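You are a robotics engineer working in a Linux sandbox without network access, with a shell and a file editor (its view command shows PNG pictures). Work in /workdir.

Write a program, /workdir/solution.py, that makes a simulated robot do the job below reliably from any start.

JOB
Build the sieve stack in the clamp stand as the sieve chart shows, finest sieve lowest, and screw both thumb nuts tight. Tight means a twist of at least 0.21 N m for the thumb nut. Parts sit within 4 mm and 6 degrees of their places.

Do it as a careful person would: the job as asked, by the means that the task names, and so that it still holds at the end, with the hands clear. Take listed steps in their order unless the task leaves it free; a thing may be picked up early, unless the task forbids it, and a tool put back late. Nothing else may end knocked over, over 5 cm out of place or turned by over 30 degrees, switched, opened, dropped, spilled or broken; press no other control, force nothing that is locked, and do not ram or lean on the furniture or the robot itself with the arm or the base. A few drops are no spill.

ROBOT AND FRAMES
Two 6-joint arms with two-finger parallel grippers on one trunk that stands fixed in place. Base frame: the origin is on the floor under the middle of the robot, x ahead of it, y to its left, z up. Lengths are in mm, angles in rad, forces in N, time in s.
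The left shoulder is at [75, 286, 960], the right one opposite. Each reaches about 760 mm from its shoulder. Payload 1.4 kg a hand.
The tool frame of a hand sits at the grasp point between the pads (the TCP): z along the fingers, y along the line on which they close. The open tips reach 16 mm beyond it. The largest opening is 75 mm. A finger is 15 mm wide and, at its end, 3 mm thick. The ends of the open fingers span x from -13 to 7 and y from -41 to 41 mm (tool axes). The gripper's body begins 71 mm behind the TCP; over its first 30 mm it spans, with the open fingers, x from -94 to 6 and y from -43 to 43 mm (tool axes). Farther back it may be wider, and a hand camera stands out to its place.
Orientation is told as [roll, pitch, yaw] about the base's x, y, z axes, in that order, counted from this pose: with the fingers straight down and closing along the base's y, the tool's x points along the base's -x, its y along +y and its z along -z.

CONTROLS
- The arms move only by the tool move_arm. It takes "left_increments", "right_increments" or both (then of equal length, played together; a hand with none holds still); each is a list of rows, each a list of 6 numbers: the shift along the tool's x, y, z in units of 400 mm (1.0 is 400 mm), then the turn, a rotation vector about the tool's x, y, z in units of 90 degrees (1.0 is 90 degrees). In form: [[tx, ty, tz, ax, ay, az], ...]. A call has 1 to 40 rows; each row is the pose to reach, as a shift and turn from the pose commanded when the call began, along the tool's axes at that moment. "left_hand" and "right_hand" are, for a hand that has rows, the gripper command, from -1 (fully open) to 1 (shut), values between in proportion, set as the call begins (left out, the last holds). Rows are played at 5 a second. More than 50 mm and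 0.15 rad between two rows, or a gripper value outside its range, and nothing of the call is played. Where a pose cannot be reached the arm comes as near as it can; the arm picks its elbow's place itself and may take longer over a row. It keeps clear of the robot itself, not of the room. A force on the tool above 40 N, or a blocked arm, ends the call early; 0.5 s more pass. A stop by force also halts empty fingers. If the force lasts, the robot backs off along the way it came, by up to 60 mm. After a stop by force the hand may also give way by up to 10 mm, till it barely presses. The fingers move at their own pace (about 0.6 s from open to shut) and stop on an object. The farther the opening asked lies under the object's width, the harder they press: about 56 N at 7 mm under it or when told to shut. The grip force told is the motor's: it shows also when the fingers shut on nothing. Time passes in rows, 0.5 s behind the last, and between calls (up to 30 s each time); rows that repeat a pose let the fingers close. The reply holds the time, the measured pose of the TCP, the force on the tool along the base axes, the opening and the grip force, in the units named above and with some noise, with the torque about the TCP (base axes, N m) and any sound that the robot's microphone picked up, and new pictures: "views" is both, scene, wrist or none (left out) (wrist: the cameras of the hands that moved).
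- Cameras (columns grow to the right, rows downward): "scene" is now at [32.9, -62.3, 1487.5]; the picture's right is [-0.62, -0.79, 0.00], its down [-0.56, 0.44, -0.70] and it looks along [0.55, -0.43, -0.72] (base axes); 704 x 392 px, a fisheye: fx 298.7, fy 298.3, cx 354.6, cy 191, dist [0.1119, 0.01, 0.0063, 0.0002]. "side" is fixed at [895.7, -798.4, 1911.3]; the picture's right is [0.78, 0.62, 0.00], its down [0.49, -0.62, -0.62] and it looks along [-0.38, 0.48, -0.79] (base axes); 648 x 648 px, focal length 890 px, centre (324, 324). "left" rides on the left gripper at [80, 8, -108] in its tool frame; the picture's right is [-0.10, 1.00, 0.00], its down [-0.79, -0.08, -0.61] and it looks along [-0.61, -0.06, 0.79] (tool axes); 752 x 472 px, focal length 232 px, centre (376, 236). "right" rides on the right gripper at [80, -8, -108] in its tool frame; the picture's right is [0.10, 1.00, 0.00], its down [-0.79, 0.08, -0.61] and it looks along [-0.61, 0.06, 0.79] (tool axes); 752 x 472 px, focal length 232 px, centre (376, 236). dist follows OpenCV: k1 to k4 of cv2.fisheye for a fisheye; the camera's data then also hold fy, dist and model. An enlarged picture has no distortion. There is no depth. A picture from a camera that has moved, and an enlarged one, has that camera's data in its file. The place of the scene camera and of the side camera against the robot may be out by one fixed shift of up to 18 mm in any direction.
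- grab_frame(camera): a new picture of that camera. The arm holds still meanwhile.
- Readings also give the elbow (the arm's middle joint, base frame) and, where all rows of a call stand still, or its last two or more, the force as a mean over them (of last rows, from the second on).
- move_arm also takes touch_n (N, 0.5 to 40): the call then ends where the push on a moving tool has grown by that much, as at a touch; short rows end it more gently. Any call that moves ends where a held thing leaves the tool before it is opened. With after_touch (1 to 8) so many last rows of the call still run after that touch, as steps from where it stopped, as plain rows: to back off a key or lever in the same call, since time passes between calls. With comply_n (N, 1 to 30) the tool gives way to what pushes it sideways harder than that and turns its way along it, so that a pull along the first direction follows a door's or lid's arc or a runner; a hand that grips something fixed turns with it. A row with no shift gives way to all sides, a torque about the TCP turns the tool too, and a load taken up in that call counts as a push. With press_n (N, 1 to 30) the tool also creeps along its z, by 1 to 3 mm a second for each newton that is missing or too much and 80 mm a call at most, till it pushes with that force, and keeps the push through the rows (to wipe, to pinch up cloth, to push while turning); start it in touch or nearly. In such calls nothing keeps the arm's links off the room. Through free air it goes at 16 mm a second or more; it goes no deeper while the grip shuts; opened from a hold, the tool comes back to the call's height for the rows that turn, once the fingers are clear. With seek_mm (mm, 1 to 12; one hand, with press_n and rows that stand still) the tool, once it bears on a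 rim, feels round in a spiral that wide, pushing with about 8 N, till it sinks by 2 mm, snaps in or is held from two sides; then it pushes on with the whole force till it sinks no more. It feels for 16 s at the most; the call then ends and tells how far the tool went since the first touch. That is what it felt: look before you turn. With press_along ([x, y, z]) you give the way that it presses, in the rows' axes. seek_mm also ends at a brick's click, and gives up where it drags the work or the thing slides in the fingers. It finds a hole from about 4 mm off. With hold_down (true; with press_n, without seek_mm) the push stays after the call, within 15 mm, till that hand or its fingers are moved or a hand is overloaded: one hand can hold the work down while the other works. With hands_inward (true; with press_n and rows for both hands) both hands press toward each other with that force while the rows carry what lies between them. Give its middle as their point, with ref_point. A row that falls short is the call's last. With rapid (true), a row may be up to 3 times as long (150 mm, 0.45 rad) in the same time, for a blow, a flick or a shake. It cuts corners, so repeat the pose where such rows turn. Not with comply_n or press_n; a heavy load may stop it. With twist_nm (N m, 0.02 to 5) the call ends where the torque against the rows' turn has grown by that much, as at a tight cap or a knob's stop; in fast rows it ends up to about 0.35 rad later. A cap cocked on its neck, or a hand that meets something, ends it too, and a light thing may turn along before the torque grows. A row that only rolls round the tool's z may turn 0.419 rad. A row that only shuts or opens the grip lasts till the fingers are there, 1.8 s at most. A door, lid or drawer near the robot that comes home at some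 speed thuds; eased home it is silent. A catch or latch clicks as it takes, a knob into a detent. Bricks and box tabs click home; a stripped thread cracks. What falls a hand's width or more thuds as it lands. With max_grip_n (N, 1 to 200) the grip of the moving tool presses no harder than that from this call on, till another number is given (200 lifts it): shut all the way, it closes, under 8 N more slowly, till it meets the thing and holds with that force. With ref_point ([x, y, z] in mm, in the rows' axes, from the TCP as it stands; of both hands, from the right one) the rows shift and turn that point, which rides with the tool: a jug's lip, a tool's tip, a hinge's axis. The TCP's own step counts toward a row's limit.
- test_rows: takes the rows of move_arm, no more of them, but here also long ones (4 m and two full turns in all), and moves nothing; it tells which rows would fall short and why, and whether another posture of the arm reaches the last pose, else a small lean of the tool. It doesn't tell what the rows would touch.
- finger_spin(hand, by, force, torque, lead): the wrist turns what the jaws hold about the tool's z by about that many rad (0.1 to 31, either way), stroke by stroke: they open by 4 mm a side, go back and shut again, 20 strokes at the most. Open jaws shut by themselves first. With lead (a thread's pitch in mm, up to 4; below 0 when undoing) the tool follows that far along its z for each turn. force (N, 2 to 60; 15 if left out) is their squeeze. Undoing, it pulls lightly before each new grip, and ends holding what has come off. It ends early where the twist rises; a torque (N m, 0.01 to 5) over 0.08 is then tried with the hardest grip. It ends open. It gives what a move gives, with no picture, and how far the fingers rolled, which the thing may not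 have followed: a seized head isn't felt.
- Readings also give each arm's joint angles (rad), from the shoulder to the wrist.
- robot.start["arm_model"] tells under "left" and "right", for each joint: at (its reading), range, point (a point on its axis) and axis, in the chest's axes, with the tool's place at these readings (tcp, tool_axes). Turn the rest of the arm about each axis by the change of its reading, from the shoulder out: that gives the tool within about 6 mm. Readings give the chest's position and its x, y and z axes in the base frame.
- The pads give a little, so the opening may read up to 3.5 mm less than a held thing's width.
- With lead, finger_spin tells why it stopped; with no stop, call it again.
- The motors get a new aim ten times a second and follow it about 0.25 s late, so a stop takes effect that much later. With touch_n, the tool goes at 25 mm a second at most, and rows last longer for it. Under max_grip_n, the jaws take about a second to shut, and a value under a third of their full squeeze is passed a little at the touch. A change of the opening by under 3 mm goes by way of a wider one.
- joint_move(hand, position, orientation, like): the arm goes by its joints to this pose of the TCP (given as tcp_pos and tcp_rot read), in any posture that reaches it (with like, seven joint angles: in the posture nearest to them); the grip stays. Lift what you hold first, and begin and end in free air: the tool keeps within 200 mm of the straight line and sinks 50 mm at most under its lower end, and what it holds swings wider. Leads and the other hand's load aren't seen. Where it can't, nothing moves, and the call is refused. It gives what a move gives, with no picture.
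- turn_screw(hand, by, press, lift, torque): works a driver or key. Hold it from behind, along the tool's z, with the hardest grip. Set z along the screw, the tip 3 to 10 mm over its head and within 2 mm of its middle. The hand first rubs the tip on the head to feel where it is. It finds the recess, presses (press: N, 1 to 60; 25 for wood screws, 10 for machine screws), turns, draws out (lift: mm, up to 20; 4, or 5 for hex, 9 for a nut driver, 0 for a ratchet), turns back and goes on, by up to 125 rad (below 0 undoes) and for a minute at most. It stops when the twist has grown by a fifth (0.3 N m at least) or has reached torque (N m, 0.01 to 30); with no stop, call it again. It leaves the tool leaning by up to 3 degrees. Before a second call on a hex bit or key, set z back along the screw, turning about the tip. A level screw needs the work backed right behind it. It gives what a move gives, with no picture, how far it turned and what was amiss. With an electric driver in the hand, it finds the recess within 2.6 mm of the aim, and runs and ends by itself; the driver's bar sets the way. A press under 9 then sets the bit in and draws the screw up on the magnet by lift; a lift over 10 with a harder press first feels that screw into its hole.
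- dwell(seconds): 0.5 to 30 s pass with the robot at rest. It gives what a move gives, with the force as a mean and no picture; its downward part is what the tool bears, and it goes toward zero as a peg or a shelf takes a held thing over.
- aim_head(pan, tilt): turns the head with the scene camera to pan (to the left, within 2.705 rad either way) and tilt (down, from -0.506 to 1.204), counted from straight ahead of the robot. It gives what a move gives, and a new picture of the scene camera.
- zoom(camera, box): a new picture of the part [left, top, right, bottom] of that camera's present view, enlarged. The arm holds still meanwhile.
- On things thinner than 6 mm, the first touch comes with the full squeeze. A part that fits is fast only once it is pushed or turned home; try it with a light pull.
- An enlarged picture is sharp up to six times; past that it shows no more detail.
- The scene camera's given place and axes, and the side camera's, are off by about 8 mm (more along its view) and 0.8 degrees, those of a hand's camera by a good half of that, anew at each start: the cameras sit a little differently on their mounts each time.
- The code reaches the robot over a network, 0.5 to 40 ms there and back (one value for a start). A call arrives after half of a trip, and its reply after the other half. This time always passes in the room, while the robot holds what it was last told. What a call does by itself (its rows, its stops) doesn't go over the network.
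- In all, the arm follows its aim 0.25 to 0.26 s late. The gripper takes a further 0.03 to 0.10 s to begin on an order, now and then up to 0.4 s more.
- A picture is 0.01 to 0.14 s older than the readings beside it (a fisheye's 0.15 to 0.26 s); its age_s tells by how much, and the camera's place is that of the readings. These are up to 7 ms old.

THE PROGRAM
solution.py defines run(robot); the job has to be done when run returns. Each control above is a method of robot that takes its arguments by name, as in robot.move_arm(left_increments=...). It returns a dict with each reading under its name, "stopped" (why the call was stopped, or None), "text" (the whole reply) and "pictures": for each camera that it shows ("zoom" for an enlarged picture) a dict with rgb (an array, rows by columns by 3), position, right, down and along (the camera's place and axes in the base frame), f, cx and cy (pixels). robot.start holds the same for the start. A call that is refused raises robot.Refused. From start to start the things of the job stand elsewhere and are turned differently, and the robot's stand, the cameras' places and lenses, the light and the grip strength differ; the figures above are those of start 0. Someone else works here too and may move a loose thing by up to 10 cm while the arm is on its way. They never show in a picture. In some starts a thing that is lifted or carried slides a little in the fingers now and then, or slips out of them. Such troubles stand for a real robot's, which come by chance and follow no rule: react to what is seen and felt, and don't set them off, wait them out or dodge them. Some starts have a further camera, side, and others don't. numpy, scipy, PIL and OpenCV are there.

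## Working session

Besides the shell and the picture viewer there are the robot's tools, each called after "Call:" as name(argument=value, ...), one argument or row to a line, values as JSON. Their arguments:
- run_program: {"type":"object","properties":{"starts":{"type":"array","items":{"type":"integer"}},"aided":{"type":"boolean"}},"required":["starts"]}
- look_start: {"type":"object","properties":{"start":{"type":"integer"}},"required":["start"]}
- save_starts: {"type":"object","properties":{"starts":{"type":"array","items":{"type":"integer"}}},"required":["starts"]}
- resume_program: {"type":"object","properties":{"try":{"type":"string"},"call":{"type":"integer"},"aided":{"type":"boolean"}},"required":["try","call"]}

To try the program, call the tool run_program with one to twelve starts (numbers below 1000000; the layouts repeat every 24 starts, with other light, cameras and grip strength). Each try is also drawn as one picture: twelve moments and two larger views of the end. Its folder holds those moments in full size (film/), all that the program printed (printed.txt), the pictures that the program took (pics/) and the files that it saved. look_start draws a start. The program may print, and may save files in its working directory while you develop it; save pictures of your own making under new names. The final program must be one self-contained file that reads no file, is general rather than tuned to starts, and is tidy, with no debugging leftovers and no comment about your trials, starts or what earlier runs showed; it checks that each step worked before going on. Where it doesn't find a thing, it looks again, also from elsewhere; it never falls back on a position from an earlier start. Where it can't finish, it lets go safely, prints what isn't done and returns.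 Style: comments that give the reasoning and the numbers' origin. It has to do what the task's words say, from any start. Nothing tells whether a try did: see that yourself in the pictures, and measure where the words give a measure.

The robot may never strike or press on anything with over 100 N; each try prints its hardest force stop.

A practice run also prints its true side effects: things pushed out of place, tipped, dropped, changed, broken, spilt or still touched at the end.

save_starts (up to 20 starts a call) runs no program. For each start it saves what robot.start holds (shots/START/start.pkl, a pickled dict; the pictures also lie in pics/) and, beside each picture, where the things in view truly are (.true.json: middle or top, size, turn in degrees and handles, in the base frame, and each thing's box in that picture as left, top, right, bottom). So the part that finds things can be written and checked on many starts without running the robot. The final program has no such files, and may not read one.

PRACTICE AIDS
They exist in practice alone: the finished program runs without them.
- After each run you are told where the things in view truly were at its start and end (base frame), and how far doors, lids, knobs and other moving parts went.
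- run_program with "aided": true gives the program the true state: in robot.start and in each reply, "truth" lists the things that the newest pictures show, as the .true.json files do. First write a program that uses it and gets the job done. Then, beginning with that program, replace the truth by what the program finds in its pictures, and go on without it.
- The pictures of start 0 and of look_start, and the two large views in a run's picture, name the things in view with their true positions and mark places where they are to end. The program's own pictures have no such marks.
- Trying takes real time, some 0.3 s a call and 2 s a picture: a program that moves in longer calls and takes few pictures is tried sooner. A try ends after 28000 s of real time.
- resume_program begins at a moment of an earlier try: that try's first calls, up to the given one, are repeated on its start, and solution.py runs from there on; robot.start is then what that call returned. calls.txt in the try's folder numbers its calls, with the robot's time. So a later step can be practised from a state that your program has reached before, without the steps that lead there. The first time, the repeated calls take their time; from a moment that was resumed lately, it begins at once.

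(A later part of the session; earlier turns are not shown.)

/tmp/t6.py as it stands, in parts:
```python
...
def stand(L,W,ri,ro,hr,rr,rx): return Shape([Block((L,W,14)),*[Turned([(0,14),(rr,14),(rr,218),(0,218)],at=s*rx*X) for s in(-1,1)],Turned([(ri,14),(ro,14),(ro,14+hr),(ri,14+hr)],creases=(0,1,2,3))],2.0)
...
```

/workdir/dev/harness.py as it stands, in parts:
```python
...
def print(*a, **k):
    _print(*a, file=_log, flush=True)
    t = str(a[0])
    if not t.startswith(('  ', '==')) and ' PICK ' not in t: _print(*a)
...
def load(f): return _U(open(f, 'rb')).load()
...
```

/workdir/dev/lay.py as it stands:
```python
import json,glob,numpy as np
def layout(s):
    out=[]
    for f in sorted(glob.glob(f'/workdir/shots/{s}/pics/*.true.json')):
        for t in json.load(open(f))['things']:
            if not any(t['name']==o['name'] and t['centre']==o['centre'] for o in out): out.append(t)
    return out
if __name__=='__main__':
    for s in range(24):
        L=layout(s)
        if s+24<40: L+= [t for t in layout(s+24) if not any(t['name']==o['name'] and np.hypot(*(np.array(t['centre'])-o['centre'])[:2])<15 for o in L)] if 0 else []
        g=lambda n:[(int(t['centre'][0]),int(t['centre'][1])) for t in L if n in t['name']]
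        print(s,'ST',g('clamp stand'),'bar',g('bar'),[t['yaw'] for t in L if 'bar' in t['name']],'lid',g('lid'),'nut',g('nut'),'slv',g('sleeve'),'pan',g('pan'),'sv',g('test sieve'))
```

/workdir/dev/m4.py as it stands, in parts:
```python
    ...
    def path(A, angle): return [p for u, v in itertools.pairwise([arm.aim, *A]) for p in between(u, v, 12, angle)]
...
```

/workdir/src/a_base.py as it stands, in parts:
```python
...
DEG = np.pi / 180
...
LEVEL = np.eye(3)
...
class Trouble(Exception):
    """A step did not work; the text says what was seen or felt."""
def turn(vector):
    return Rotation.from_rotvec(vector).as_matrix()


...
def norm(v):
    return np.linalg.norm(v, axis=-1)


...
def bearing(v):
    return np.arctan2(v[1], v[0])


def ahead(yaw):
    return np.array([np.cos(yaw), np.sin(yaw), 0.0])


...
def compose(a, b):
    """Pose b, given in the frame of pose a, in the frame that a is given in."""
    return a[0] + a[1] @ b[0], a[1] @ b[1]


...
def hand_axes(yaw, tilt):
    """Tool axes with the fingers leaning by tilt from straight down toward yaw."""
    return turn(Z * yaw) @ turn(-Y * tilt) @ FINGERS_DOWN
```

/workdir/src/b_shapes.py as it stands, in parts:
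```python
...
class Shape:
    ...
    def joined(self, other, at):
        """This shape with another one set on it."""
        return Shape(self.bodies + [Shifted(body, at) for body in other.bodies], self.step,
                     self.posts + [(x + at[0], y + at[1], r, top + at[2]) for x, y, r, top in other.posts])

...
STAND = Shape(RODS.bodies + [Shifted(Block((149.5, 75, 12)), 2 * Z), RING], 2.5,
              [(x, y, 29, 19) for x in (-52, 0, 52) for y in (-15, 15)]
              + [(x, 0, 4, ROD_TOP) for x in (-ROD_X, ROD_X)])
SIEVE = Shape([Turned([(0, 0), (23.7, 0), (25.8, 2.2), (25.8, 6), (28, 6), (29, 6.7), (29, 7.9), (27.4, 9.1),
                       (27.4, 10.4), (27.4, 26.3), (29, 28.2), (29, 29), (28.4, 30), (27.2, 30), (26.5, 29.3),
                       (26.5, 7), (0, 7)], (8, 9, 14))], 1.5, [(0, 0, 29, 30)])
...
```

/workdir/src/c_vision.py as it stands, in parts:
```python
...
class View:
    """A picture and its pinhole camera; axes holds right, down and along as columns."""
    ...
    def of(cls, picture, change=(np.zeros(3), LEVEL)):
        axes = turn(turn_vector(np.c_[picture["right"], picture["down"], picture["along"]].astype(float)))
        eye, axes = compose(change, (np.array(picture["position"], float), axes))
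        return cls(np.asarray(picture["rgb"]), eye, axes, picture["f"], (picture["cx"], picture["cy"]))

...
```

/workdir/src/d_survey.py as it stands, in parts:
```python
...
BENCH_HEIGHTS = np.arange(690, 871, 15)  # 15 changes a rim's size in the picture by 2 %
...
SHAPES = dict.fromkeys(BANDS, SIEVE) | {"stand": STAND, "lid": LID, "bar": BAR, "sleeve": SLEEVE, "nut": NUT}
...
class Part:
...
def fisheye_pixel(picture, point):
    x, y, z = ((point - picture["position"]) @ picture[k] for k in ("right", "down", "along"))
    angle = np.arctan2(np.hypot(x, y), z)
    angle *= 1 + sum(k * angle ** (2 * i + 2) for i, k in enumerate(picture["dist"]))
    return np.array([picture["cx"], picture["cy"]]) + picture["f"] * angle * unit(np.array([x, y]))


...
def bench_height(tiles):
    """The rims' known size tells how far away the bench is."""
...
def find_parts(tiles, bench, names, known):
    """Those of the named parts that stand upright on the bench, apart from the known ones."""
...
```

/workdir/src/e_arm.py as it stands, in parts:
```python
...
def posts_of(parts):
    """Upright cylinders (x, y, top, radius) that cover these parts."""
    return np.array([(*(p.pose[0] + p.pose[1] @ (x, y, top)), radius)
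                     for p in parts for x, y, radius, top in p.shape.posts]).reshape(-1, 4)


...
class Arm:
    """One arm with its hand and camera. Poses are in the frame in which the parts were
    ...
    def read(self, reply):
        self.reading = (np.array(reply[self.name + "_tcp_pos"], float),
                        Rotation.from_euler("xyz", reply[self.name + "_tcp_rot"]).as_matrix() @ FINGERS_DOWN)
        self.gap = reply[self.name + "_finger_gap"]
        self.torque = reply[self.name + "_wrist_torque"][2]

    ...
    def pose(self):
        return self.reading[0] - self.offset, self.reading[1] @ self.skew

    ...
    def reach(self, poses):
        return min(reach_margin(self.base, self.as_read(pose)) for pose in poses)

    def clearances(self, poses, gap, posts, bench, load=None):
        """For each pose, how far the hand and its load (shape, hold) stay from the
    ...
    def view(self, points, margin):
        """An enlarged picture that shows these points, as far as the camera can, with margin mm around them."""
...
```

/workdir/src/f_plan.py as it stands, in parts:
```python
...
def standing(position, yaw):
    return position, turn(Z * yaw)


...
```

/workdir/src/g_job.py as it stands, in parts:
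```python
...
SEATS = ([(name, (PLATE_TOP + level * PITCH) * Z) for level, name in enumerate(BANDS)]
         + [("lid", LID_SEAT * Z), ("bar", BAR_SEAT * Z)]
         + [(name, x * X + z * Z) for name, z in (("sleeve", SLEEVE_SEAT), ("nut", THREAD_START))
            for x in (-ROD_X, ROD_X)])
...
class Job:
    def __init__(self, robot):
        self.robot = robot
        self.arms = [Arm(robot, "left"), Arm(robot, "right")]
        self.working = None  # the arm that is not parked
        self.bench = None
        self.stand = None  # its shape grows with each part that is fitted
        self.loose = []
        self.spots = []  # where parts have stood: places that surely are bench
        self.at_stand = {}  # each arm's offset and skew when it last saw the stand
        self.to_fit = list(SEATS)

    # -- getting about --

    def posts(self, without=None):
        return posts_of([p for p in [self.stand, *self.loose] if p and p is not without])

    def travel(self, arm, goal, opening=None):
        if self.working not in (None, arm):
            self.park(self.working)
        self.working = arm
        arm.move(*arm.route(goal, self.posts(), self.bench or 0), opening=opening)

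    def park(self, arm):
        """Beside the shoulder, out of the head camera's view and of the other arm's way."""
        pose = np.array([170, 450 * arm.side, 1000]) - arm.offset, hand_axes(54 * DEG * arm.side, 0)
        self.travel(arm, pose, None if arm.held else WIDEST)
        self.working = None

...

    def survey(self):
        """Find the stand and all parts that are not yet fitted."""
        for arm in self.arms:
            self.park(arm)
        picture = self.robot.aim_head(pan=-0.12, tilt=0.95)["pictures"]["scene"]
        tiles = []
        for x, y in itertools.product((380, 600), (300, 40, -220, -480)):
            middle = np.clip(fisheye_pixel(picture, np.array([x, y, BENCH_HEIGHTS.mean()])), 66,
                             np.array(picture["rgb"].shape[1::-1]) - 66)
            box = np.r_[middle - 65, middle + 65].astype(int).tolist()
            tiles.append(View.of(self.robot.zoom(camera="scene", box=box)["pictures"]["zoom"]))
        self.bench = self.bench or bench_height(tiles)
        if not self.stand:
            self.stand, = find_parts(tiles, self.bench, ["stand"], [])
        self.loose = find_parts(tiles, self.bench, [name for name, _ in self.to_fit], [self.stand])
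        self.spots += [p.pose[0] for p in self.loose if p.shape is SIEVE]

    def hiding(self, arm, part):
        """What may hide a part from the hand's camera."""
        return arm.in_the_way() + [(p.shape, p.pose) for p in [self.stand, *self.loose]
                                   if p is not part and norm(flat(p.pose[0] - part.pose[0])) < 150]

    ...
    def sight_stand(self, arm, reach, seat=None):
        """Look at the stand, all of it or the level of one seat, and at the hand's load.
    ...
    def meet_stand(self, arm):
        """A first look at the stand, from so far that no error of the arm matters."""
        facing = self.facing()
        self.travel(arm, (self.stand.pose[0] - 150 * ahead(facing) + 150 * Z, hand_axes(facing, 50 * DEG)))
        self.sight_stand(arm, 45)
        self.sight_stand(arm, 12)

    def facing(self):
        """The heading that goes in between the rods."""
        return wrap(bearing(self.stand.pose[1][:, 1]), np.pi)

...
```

```bash
cd /workdir && python dev/lay.py; tail -40 runs/024_start0/printed.txt; ls runs/024_start0 | head -30
```

```text
0 ST [(565, -140)] bar [(396, -223)] [-85.0] lid [(449, -494)] nut [(491, -290), (598, -370)] slv [(403, -387), (494, -4)] pan [(571, 13)] sv [(424, 1), (468, -374), (527, 103), (457, -93), (560, -290), (417, 94)]
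1 ST [(515, -90)] bar [(362, -163)] [-90.0] lid [(384, -302)] nut [(362, -393), (412, -173)] slv [(448, -73), (430, -121)] pan [(481, 47)] sv [(371, 44), (491, -449), (473, 148), (372, -36), (503, -340), (367, 131)]
2 ST [(565, -90)] bar [(418, -194)] [-97.0] lid [(410, -324)] nut [(483, -271), (403, -397)] slv [(423, 53), (470, -168)] pan [(608, 46)] sv [(516, 44), (594, -392), (577, 159), (470, -69), (564, -280), (475, 131)]
3 ST [(465, 60)] bar [(310, -65)] [93.0] lid [(362, -254)] nut [(487, -274), (357, -178)] slv [(378, -3), (376, 44)] pan [(489, 188)] sv [(383, 203), (487, -175), (473, 277), (335, 112), (467, -78), (378, 295)]
4 ST [(515, 10)] bar [(372, -83)] [-92.0] lid [(371, -310)] nut [(438, -98), (532, -351)] slv [(448, -177), (367, -216)] pan [(509, 138)] sv [(406, 145), (546, -213), (543, 232), (396, 55), (516, -115), (447, 239)]
5 ST [(465, 10)] bar [(315, -78)] [-90.0] lid [(321, -207)] nut [(369, -112), (393, -187)] slv [(481, 254), (326, -282)] pan [(473, 147)] sv [(323, 139), (420, -257), (408, 237), (348, 46), (470, -136), (310, 231)]
6 ST [(565, -90)] bar [(411, -184)] [-81.0] lid [(478, -453)] nut [(577, -313), (474, -163)] slv [(480, -114), (473, -352)] pan [(587, 48)] sv [(459, 46), (585, -386), (563, 140), (453, -53), (563, -218), (467, 129)]
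7 ST [] bar [(417, -40)] [-86.0] lid [(423, -158)] nut [(487, 128), (493, -128)] slv [(489, 46), (498, -231)] pan [(563, 193)] sv [(411, 193), (591, -224), (575, 289), (565, -125), (428, -287), (434, 280)]
8 ST [(515, -90)] bar [(342, -223)] [-87.0] lid [(417, -264)] nut [(531, -328), (490, -428)] slv [(429, -140), (459, 42)] pan [(560, 35)] sv [(388, 47), (398, -360), (523, 121), (410, -36), (508, -215), (380, 138)]
9 ST [(565, -90)] bar [(426, -193)] [-103.0] lid [(408, -416)] nut [(448, -331), (515, -319)] slv [(491, -245), (577, -310)] pan [(573, 31)] sv [(436, 77), (572, -412), (576, 150), (430, -18), (573, -215), (397, 157)]
10 ST [(565, 10)] bar [(415, -82)] [-93.0] lid [(457, -224)] nut [(421, -310), (468, -116)] slv [(407, 105), (593, -200)] pan [(606, 137)] sv [(441, 163), (564, -275), (580, 219), (447, 38), (565, -131), (460, 250)]
11 ST [] bar [(361, -144)] [-90.0] lid [(385, -268)] nut [(424, -205), (450, -266)] slv [(317, 133), (409, -342)] pan [(470, 90)] sv [(385, 97), (521, -321), (541, 180), (421, -18), (520, -177), (459, 196)]
12 ST [(615, 10)] bar [(501, -71)] [-58.0] lid [(489, -216)] nut [(557, -237), (542, -318)] slv [(416, -137), (540, 133)] pan [(612, 142)] sv [(434, 155), (620, -215), (613, 230), (482, 56), (612, -139), (523, 216)]
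13 ST [(465, -90)] bar [(311, -196)] [-94.0] lid [(409, -451)] nut [(340, -332), (317, -386)] slv [(370, -115), (406, -358)] pan [(493, 47)] sv [(405, 48), (476, -316), (475, 136), (328, -40), (446, -221), (347, 140)]
14 ST [(515, -140)] bar [(359, -236)] [-92.0] lid [(417, -402)] nut [(350, 1), (414, -320)] slv [(344, -358), (420, -204)] pan [(532, -2)] sv [(415, 4), (518, -492), (542, 82), (399, -82), (514, -274), (456, 92)]
15 ST [(565, 10)] bar [(441, -111)] [-95.0] lid [(466, -335)] nut [(461, -238), (541, -351)] slv [(514, -99), (385, -242)] pan [(540, 145)] sv [(426, 145), (560, -215), (568, 228), (419, 63), (572, -120), (443, 224)]
16 ST [] bar [(363, -168)] [-84.0] lid [(375, -412)] nut [(516, -242), (336, -308)] slv [(331, 59), (476, -334)] pan [(513, 50)] sv [(406, 45), (538, -348), (525, 143), (403, -35), (445, -230), (418, 145)]
17 ST [(565, 10)] bar [(506, -154)] [-93.0] lid [(438, -217)] nut [(537, -315), (477, -313)] slv [(513, 162), (527, -263)] pan [(576, 152)] sv [(445, 141), (574, -192), (556, 240), (415, 19), (433, -94), (461, 238)]
18 ST [(565, -90)] bar [(440, -226)] [176.0] lid [(451, -424)] nut [(403, -344), (497, 37)] slv [(502, -350), (502, -113)] pan [(562, 47)] sv [(435, 47), (575, -328), (569, 129), (431, -70), (566, -240), (415, 127)]
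19 ST [(515, -140)] bar [(350, -213)] [-94.0] lid [(372, -394)] nut [(443, 69), (500, -453)] slv [(436, -197), (547, -472)] pan [(558, 4)] sv [(442, -5), (477, -354), (519, 96), (381, -93), (481, -270), (361, 82)]
20 ST [(515, -40)] bar [(360, -136)] [-89.0] lid [(405, -353)] nut [(410, -191), (551, -362)] slv [(367, 97), (407, -83)] pan [(558, 101)] sv [(456, 116), (448, -260), (559, 205), (391, 19), (506, -173), (364, 168)]
21 ST [(515, -90)] bar [(346, -230)] [-93.0] lid [(416, -265)] nut [(493, -264), (484, -209)] slv [(479, 43), (383, -124)] pan [(554, 51)] sv [(396, 41), (540, -405), (479, 145), (395, -64), (428, -403), (384, 157)]
22 ST [(565, -140)] bar [(401, -211)] [-83.0] lid [(487, -369)] nut [(589, -435), (391, -381)] slv [(562, -364), (482, -207)] pan [(502, -4)] sv [(407, -47), (455, -476), (545, 96), (471, -142), (575, -290), (456, 94)]
23 ST [(515, 10)] bar [(371, -72)] [-96.0] lid [(338, -239)] nut [(419, -223), (473, -230)] slv [(459, 230), (436, -47)] pan [(524, 150)] sv [(393, 152), (459, -322), (565, 253), (396, 68), (514, -122), (386, 238)]
 closed 1243.1 ([-0.01, -0.1, 0.01], [-1.5, -0.4, -0.3], 27.3, 6.9)
 63.6 ([0.03, 0.0, 0.03], [4.4, -0.4, -0.4], 27.3, 6.4) nut ([574.0, -203.0, 1014.0], -136.0, 0) stand ([569.0, -145.0], -85.0, 0)
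 55.3 ([-0.01, 0.0, 0.02], [4.3, 0.6, -0.7], 27.2, 5.4) nut ([574.0, -203.0, 1014.0], -142.0, 0) stand ([569.0, -145.0], -85.0, 0)
 46.5 ([-0.05, -0.03, 0.06], [4.9, -0.4, -0.6], 27.1, 5.1) nut ([574.0, -203.0, 1014.0], -148.0, 0) stand ([569.0, -145.0], -85.0, 0)
 38.2 ([-0.03, 0.04, 0.08], [5.2, 0.7, -0.7], 27.1, 4.9) nut ([574.0, -203.0, 1014.0], -156.0, 0) stand ([569.0, -145.0], -85.0, 0)
 29.9 ([-0.08, -0.01, 0.04], [2.8, 0.1, 0.0], 27.1, 4.6) nut ([574.0, -203.0, 1014.0], -164.0, 0) stand ([569.0, -145.0], -85.0, 0)
776 start 14 [-0.1  0.  -1. ] h 0.02 nut ([574.0, -203.0, 1014.0], -155.0, 0) stand ([569.0, -145.0], -85.0, 0)
 closed 1260.1 ([0.05, -0.14, 0.06], [-4.9, 1.2, -0.2], 26.6, 16.6)
 63.4 ([-0.06, 0.02, 0.05], [3.8, -1.1, 0.4], 26.6, 16.2) nut ([574.0, -203.0, 1014.0], -162.0, 0) stand ([569.0, -145.0], -85.0, 0)
 55.0 ([-0.12, 0.03, 0.04], [4.0, -0.9, -0.3], 26.6, 16.1) nut ([574.0, -203.0, 1014.0], -171.0, 0) stand ([569.0, -145.0], -85.0, 0)
 46.5 ([-0.04, 0.09, 0.07], [4.9, -0.1, -0.6], 26.6, 16.6) nut ([574.0, -203.0, 1014.0], -179.0, 0) stand ([569.0, -145.0], -85.0, 0)
 37.9 ([-0.06, 0.11, 0.02], [4.1, 0.7, 0.7], 26.6, 16.1) nut ([574.0, -203.0, 1014.0], 173.0, 0) stand ([569.0, -145.0], -85.0, 0)
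 29.9 ([0.0, -0.02, 0.08], [3.9, 0.6, -1.1], 26.6, 15.8) nut ([574.0, -203.0, 1014.0], 165.0, 0) stand ([569.0, -145.0], -85.0, 0)
792 start 25 [ 0.  -0.  -0.2] h 0.01 nut ([574.0, -203.0, 1014.0], 175.0, 0) stand ([569.0, -145.0], -85.0, 0)
 closed 1277.4 ([0.1, -0.17, 0.05], [-4.8, 1.0, -0.1], 26.6, 22.2)
 63.9 ([-0.1, -0.08, 0.05], [2.7, -1.0, 0.2], 26.6, 21.3) nut ([574.0, -203.0, 1014.0], 168.0, 0) stand ([569.0, -145.0], -85.0, 0)
 55.0 ([-0.06, 0.06, 0.02], [4.1, -0.6, 0.4], 26.6, 21.7) nut ([574.0, -203.0, 1014.0], 159.0, 0) stand ([569.0, -145.0], -85.0, 0)
 46.7 ([-0.09, -0.02, 0.05], [2.7, 0.0, 0.0], 26.6, 21.1) nut ([574.0, -203.0, 1014.0], 151.0, 0) stand ([569.0, -145.0], -85.0, 0)
 38.4 ([0.04, -0.13, 0.06], [2.0, -0.6, -1.1], 26.6, 21.5) nut ([574.0, -203.0, 1014.0], 143.0, 0) stand ([569.0, -145.0], -85.0, 0)
 30.0 ([-0.07, -0.11, 0.07], [1.2, -1.3, -0.6], 26.6, 21.9) nut ([574.0, -203.0, 1013.0], 135.0, 0) stand ([569.0, -145.0], -85.0, 0)
nut ([574.0, -203.0, 1013.0], 135.0, 0) stand ([569.0, -145.0], -85.0, 0)
orque: [0.0, -0.01, 0.02]
left_finger_gap: 75.1
left_grasp_force: 0.1
left_joint angles: [-0.909, -0.19, 0.0, 1.916, 1.384, 1.588, -0.033]
left_elbow: [45.6, 278.3, 1219.1]
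right_tcp_pos: [573.9, -204.5, 1014.8]
right_tcp_rot: [0.049, -1.245, 0.468]
right_force: [2.4, -0.2, 0.2]
right_mean force: [1.97, -0.27, 0.1]
right_wrist_torque: [0.0, 0.05, 0.07]
right_finger_gap: 45.9
right_grasp_force: 0.0
right_joint angles: [0.061, 0.239, 0.0, 1.897, -0.204, 1.136, -0.141]
right_elbow: [140.8, -293.3, 1215.1]
right joints allow a turn about the tool's z of: [2.094, -1.92]
chest position: [0.0, 0.1, 960.0]
chest axes: [[1.0, 0.0, 0.0], [0.0, 1.0, 0.0], [0.0, 0.0, 1.0]]
head pan, tilt: [-0.12, 0.949]
calls 806 t 1286.4
calls.txt
f0732.jpg
f0739.jpg
f0746.jpg
f0753.jpg
f0760.jpg
f0776.jpg
f0792.jpg
film
film.png
fits.pkl
log.txt
moves.pkl
pics
printed.txt
solution.py
```

```bash
cd /workdir && cat dev/tsurvey.py && python - <<'E'
import sys; sys.path.insert(0,'dev')
from lay import layout
for t in layout(3): print(t)
E
grep -n "start\|end " runs/024_start0/printed.txt | head -20; grep -n "dry" runs/023_start0/printed.txt
```

```text
exec(open('/workdir/dev/v.py').read())
sys.path.insert(0,'/workdir/dev'); from lay import layout
np.set_printoptions(legacy='1.25')
ims=[]
for s in (1,3,5,7,9,12,14,17,18,22):
    DEBUG=s in(1,12)
    F=sorted(glob.glob(f'runs/014_start{s}/pics/*zoom.png'))[2:]
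    t0=time.time(); T=[View.of(lp(f)) for f in F]; parts,b=find_parts(T); dt=time.time()-t0
    TT=pickle.load(open(f'runs/014_start{s}/log.pkl','rb'))[-1][2]['truth']; TT=TT+[t for t in layout(s) if t['name']=='clamp stand']
    names=list(BANDS)+['lid','bar','sleeve','sleeve','nut','nut','stand']; E=[];bad=[]
    for t,n in zip(TT,names):
        c=[p.pose[0]-tpose(t)[0] for p in parts if p.name==n]
        if c and min(map(norm,c))<45: E.append(min(c,key=norm))
        else: bad.append(n)
    print('\n'*DEBUG,s,len(parts),round(b,1),'err',np.mean(E,0),np.abs(E-np.mean(E,0)).max(0),bad,[round(bearing(p.pose[1][:,0])/DEG,1) for p in parts if p.shape is STAND],round(dt,1))
    if s in(1,12):
        v=plan_view(T,b); im=draw(v,[(p.shape,p.pose,(),(0,255,255)) for p in parts],s=2); ims.append(around(v,im,[p for p in parts if p.shape is STAND][0].pose[0]-[40,50,0],900,760,2,False))
tile(ims,nc=2)
{'name': 'sieve pan', 'centre': [489.0, 188.0, 790.0], 'size': [58.0, 58.0, 30.0], 'yaw': -10.0, 'tilt': 0, 'foot_top_z': [775.0, 805.0], 'box': [344, 211, 378, 245]}
{'name': 'test sieve', 'centre': [383.0, 203.0, 790.0], 'size': [58.0, 58.0, 30.0], 'yaw': 162.0, 'tilt': 0, 'foot_top_z': [775.0, 805.0], 'box': [337, 148, 378, 193]}
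{'name': 'test sieve', 'centre': [487.0, -175.0, 790.0], 'size': [58.0, 58.0, 30.0], 'yaw': -88.0, 'tilt': 0, 'foot_top_z': [775.0, 805.0], 'box': [147, 234, 192, 265]}
{'name': 'test sieve', 'centre': [473.0, 277.0, 790.0], 'size': [58.0, 58.0, 30.0], 'yaw': -176.0, 'tilt': 0, 'foot_top_z': [775.0, 805.0], 'box': [394, 196, 430, 232]}
{'name': 'test sieve', 'centre': [335.0, 112.0, 790.0], 'size': [58.0, 58.0, 30.0], 'yaw': -86.0, 'tilt': 0, 'foot_top_z': [775.0, 805.0], 'box': [259, 122, 308, 171]}
{'name': 'test sieve', 'centre': [467.0, -78.0, 790.0], 'size': [58.0, 58.0, 30.0], 'yaw': -88.0, 'tilt': 0, 'foot_top_z': [775.0, 805.0], 'box': [190, 219, 233, 252]}
{'name': 'test sieve', 'centre': [378.0, 295.0, 790.0], 'size': [58.0, 58.0, 30.0], 'yaw': 129.0, 'tilt': 0, 'foot_top_z': [775.0, 805.0], 'box': [401, 135, 445, 182]}
{'name': 'sieve lid', 'centre': [362.0, -254.0, 786.0], 'size': [58.0, 58.0, 22.0], 'yaw': -122.0, 'tilt': 0, 'foot_top_z': [775.0, 797.0], 'box': [46, 178, 96, 210]}
{'name': 'clamp bar', 'centre': [310.0, -65.0, 781.0], 'size': [144.0, 24.0, 12.0], 'yaw': 93.0, 'tilt': 0, 'foot_top_z': [775.0, 787.0], 'box': [100, 124, 211, 164]}
{'name': 'spacer sleeve', 'centre': [378.0, -3.0, 783.0], 'size': [20.0, 20.0, 16.0], 'yaw': 175.0, 'tilt': 0, 'foot_top_z': [775.0, 791.0], 'box': [216, 175, 235, 191]}
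{'name': 'spacer sleeve', 'centre': [376.0, 44.0, 783.0], 'size': [20.0, 20.0, 16.0], 'yaw': 30.0, 'tilt': 0, 'foot_top_z': [775.0, 791.0], 'box': [246, 170, 263, 186]}
{'name': 'thumb nut', 'centre': [487.0, -274.0, 782.0], 'size': [28.0, 28.0, 15.0], 'yaw': 20.0, 'tilt': 0, 'foot_top_z': [775.0, 790.0], 'box': [115, 246, 136, 260]}
{'name': 'thumb nut', 'centre': [357.0, -178.0, 782.0], 'size': [28.0, 28.0, 15.0], 'yaw': 4.0, 'tilt': 0, 'foot_top_z': [775.0, 790.0], 'box': [96, 177, 124, 196]}
{'name': 'clamp stand', 'centre': [465.0, 60.0, 898.0], 'size': [150.0, 75.0, 246.0], 'yaw': -90.0, 'tilt': 0, 'foot_top_z': [775.0, 1021.0], 'box': [165, 198, 334, 376]}
{'name': 'sieve chart', 'centre': [577.0, -26.0, 803.0], 'size': [190.0, 114.0, 57.0], 'yaw': -89.0, 'tilt': 0, 'foot_top_z': [775.0, 832.0], 'box': [212, 244, 322, 299]}
1:732 start 4 [ 0.7  0.2 -0.9] h 1.0 nut ([575.0, -203.0, 1015.0], -60.0, 0) stand ([569.0, -146.0], -85.0, 0)
3: end ([-0.02, 0.12, 0.07], [-1.8, -3.2, -0.6], 27.1, 6.7)
4:739 start 4 [-0.4  0.7  0.1] h 0.59 nut ([575.0, -203.0, 1015.0], -178.0, 0) stand ([569.0, -146.0], -84.0, 0)
6: end ([0.0, 0.06, 0.05], [-1.9, -3.9, -0.2], 27.3, 6.5)
7:746 start 4 [-0.3 -0.6 -0.8] h 0.19 nut ([575.0, -203.0, 1015.0], 86.0, 0) stand ([569.0, -146.0], -84.0, 0)
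9: end ([-0.04, 0.09, 0.05], [-0.9, -3.6, 1.4], 27.5, 5.3)
10:753 start 4 [ 0.  -0.1 -1.1] h 0.07 nut ([574.0, -203.0, 1014.0], -24.0, 0) stand ([569.0, -145.0], -85.0, 0)
12: end ([0.01, 0.04, 0.09], [-2.9, -2.9, 1.3], 27.8, 7.1)
13:760 start 8 [-0.9 -0.3 -0. ] h 0.07 nut ([574.0, -203.0, 1014.0], -129.0, 0) stand ([569.0, -145.0], -85.0, 0)
20:776 start 14 [-0.1  0.  -1. ] h 0.02 nut ([574.0, -203.0, 1014.0], -155.0, 0) stand ([569.0, -145.0], -85.0, 0)
27:792 start 25 [ 0.  -0.  -0.2] h 0.01 nut ([574.0, -203.0, 1014.0], 175.0, 0) stand ([569.0, -145.0], -85.0, 0)
4:604 dry 71 [1.6 1.5 4.9] 7.1
5:606 dry 45 [0.3 0.  1.9] 7.0
6:608 dry 20 [ 1.2 -1.5  1. ] 6.9
7:610 dry -5 [-0.  -0.4 -8.4] 7.2
8:612 dry -31 [-1.8 -0.9  0.3] 7.2
9:614 dry -56 [-1.2 -0.4  2.6] 7.4
10:617 dry2 71 [0.2 0.2 0.4] 7.1
11:619 dry2 45 [ 0.2 -0.1 -0.4] 7.0
12:621 dry2 20 [-1.8  1.2 -1.2] 6.9
13:623 dry2 -5 [1.8 0.9 4.2] 7.0
14:625 dry2 -31 [-0.9  0.3 -0.8] 7.2
15:627 dry2 -56 [-0.9 -0.7 -0.4] 7.3
```

View /workdir/runs/024_start0/film.png

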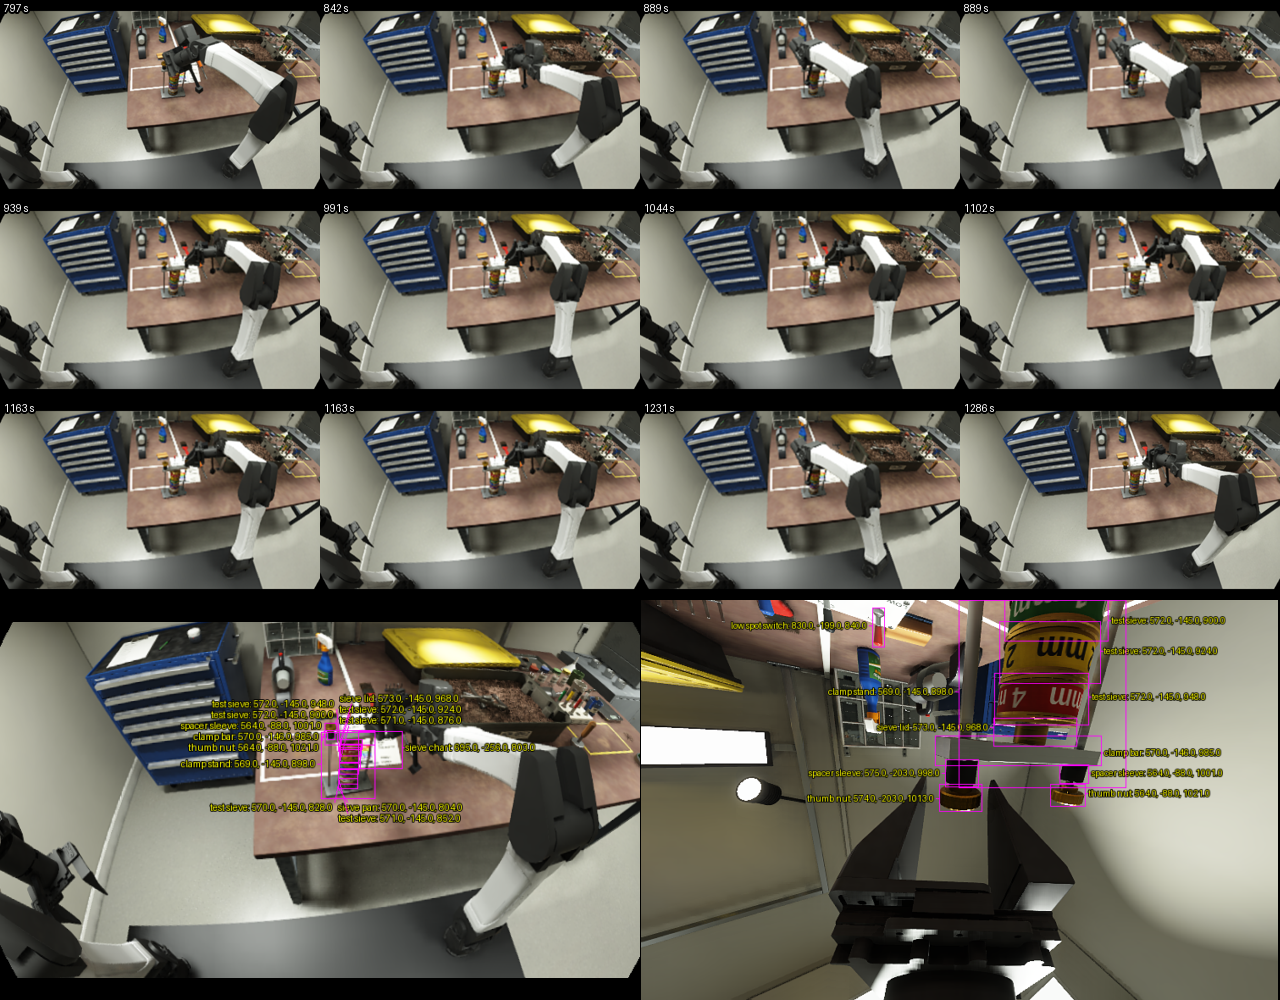

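```bash
cd /workdir && cp -r src src_old1 && python - <<'E'
import re
s=open('src/g_job.py').read()

s=s.replace('''        self.stand = None  # its shape grows with each part that is fitted
        self.loose = []
''','''        self.stand = None  # its shape grows with each part that is fitted
        self.fitted = []  # the parts on their seats, with poses in the stand's frame
        self.loose = []
        self.on_top = None  # the part last brought to the stand, till it is seen on its seat
''')

a=s.index('    def survey(self):'); b=s.index('    def hiding(')
s=s[:a]+'''    def head_tiles(self, pan):
        """Enlarged pictures of the bench; 130 px of the fisheye are about 350 mm there."""
        picture = self.robot.aim_head(pan=pan, tilt=0.95)["pictures"]["scene"]
        tiles = []
        for x, y in TILE_MIDDLES:
            middle = np.clip(fisheye_pixel(picture, np.array([x, y, BENCH_HEIGHTS.mean()])), 66,
                             np.array(picture["rgb"].shape[1::-1]) - 66)
            box = np.r_[middle - 65, middle + 65].astype(int).tolist()
            tiles.append(View.of(self.robot.zoom(camera="scene", box=box)["pictures"]["zoom"]))
        return tiles

    def survey(self):
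        """Find the stand and all parts that are not yet fitted, and let each hand find the stand."""
        for arm in self.arms:
            self.park(arm)
        tiles = self.head_tiles(next(self.pans))
        if not self.stand:
            self.bench = bench_height(tiles)
        for seen in find_parts(tiles, self.bench, ["stand"], []):
            # Its x is made to point to the left, so that the seats stay the same from look to look.
            self.stand = Part("stand", STAND, standing(seen.pose[0], bearing(seen.pose[1][:, 0]) % np.pi))
            self.assemble()
        if not self.stand:
            raise Trouble("the stand is not to be seen")
        self.loose = find_parts(tiles, self.bench, [name for name, _ in self.to_fit], [self.stand])
        self.spots += [p.pose[0] for p in self.loose if p.shape is SIEVE and not self.fitted]
        if self.on_top and self.on_top.name in self.missing():
            self.loose.append(self.on_top)
        for arm in self.arms:
            self.meet_stand(arm)
            if self.missing():
                self.look_from_hand(arm)

    def missing(self):
        return list((Counter(name for name, _ in self.to_fit) - Counter(p.name for p in self.loose)).elements())

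    def look_from_hand(self, arm):
        """Look for the missing parts from beside the stand, past what hid them from the head."""
        yaw = self.facing()
        beside = self.stand.pose[0] + 150 * ahead(yaw + arm.side * np.pi / 2)
        self.travel(arm, (beside - 140 * ahead(yaw) + 190 * Z, hand_axes(yaw, 20 * DEG)))
        self.sight_stand(arm, 30)
        tiles = [arm.view((beside + turn(Z * yaw) @ (x, y, 0))[None], 115)
                 for x, y in itertools.product((-120, 80), (-110, 110))]
        self.loose += find_parts(tiles, self.bench, self.missing(), [self.stand, *self.loose])

'''+s[b:]

s=s.replace('''        self.to_fit = list(SEATS)
''','''        self.to_fit = list(SEATS)
        self.pans = itertools.cycle((-0.12, 0.15, -0.4))  # each new survey looks from another side
''')
open('src/g_job.py','w').write(s)
E
grep -n "TILE\|Counter" src/*.py
```

```text
src/g_job.py:54:        for x, y in TILE_MIDDLES:
src/g_job.py:84:        return list((Counter(name for name, _ in self.to_fit) - Counter(p.name for p in self.loose)).elements())
```

```bash
cd /workdir && cp src_old1/g_job.py src/g_job.py && cat > dev/tswing.py <<'E'
exec(open('/workdir/dev/v.py').read())
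class R: start=pickle.load(open('shots/0/start.pkl','rb'))
arms=[Arm(R,'left'),Arm(R,'right')]
for S in [(465,-90),(465,10),(465,60),(515,-140),(515,-90),(515,10),(565,-140),(565,-90),(565,10),(565,60),(615,10)]:
    stand=Part('stand',STAND,standing(np.array([*S,775.]),np.pi/2))
    for n,at in SEATS: stand.shape=stand.shape.joined(SHAPES[n],at)
    for n,at in SEATS[-2:]:
        P=compose(stand.pose,(at-7*Z,LEVEL))[0]; posts=posts_of([stand]); posts=posts[norm(posts[:,:2]-P[:2])>5]
        out=[]
        for arm,tilt in itertools.product(arms,np.arange(36,91,6)*DEG):
            yaws=np.arange(150,-151,-5)*DEG
            g=lambda y,b=0:(P+(17-.1*tilt/DEG)*Z-(3+b)*ahead(y),hand_axes(y,tilt))
            poses=[g(y) for y in yaws]
            good=(arm.clearances(poses,46,posts,775)>9)&np.array([arm.reach([p])>12 for p in poses])
            runs=[[y for _,y in r] for ok,r in itertools.groupby(zip(good,yaws),lambda g:g[0]) if ok]
            if runs:
                r=max(runs,key=len); ent=[y for y in r if arm.reach([g(y,75)])>5]
                out.append((len(r),f"{arm.name[0]}{tilt/DEG:.0f}:{r[0]/DEG:.0f}..{r[-1]/DEG:.0f}={5*len(r)-5}({len(ent)})"))
        print(S,'RL'[int(at[0]>0)],' '.join(o for _,o in sorted(out,reverse=True)[:7]))
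E
python dev/tswing.py
```

```text
(465, -90) R r72:90..-50=140(25) r66:90..-50=140(25) r60:90..-50=140(26) r54:90..-50=140(26) r48:90..-50=140(26) r78:90..-45=135(25) r42:90..-45=135(26)
(465, -90) L l78:30..-105=135(25) r54:100..-30=130(26) l72:25..-105=130(25) l66:25..-105=130(25) r48:95..-30=125(25) l84:25..-100=125(25) l60:25..-100=125(25)
(465, 10) R r78:100..-35=135(25) r72:100..-35=135(26) r66:100..-35=135(26) r60:100..-35=135(26) r54:100..-35=135(26) r48:95..-35=130(26) r84:95..-30=125(24)
(465, 10) L l78:40..-100=140(25) l72:40..-100=140(25) l66:40..-100=140(25) l60:40..-100=140(25) l54:40..-95=135(25) l48:35..-95=130(25) l42:35..-95=130(25)
(465, 60) R r78:105..-30=135(26) r72:105..-30=135(26) r66:105..-30=135(26) r60:100..-30=130(26) r84:100..-25=125(25) r54:100..-25=125(25) l54:25..-100=125(25)
(465, 60) L l72:45..-95=140(25) l66:45..-95=140(26) l60:45..-95=140(26) l54:45..-95=140(26) l78:45..-90=135(25) l48:45..-90=135(26) l42:40..-90=130(26)
(515, -140) R r78:80..-55=135(25) r72:80..-55=135(26) r66:80..-55=135(26) r60:80..-55=135(26) r54:80..-55=135(26) r48:80..-55=135(26) r84:75..-50=125(24)
(515, -140) L r54:90..-40=130(25) l84:25..-105=130(25) r72:75..-45=120(23) r48:85..-35=120(25) l90:20..-100=120(25) l78:20..-100=120(25) r66:75..-40=115(23)
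(515, -90) R r78:85..-50=135(25) r72:85..-50=135(26) r66:85..-50=135(26) r60:85..-50=135(26) r54:85..-50=135(26) r48:85..-45=130(25) r84:80..-45=125(24)
(515, -90) L l84:30..-100=130(26) l78:30..-100=130(25) l90:25..-95=120(24) l72:25..-95=120(25) r54:90..-25=115(24) l66:20..-95=115(24) r72:75..-35=110(22)
(515, 10) R r78:95..-40=135(25) r72:95..-40=135(25) r66:95..-35=130(25) r84:90..-35=125(25) r60:90..-35=125(25) r90:90..-30=120(23) r54:90..-30=120(25)
(515, 10) L l78:40..-95=135(26) l72:40..-95=135(26) l66:40..-95=135(26) l60:40..-90=130(26) l84:35..-90=125(25) l54:35..-90=125(25) l90:30..-85=115(22)
(565, -140) R r78:80..-55=135(26) r72:80..-55=135(26) r66:75..-55=130(26) r84:75..-50=125(25) r60:75..-50=125(25) r90:70..-50=120(23) r54:70..-50=120(25)
(565, -140) L l90:25..-100=125(25) r72:75..-40=115(23) l84:20..-95=115(24) r66:75..-35=110(23) r60:75..-35=110(23) r54:75..-30=105(22) l78:15..-90=105(22)
(565, -90) R r78:85..-50=135(26) r72:85..-50=135(26) r84:80..-45=125(26) r66:80..-45=125(26) r60:80..-45=125(25) r90:75..-45=120(23) r54:75..-40=115(24)
(565, -90) L l90:30..-95=125(24) l84:30..-95=125(25) l78:25..-90=115(24) r72:75..-30=105(22) r66:75..-30=105(22) l72:20..-85=105(22) r60:75..-25=100(21)
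(565, 10) R r84:90..-40=130(26) r78:90..-40=130(25) r90:90..-35=125(24) r72:90..-35=125(25) r66:85..-30=115(24) r60:80..-25=105(22) r54:75..-20=95(20)
(565, 10) L l84:40..-90=130(25) l78:40..-90=130(25) l72:40..-85=125(25) l90:35..-85=120(23) l66:35..-85=120(25) l60:30..-80=110(23) l54:25..-75=100(21)
(565, 60) R r84:95..-35=130(25) r90:95..-30=125(24) r78:90..-30=120(25) r72:90..-25=115(24) r66:85..-20=105(22) l72:25..-75=100(21) l66:20..-75=95(20)
(565, 60) L l84:45..-85=130(25) l78:45..-85=130(25) l72:45..-85=130(25) l66:45..-80=125(25) l90:40..-80=120(23) l60:40..-80=120(25) l54:35..-75=110(23)
(615, 10) R r90:85..-40=125(25) r84:85..-40=125(25) r78:80..-35=115(24) r72:75..-30=105(22) r66:70..-25=95(20) r60:65..-15=80(17) l90:25..-55=80(17)
(615, 10) L l90:40..-85=125(24) l84:40..-85=125(26) l78:35..-80=115(24) l72:30..-75=105(22) l66:25..-70=95(20) l60:20..-65=85(18) r90:55..-20=75(16)
```

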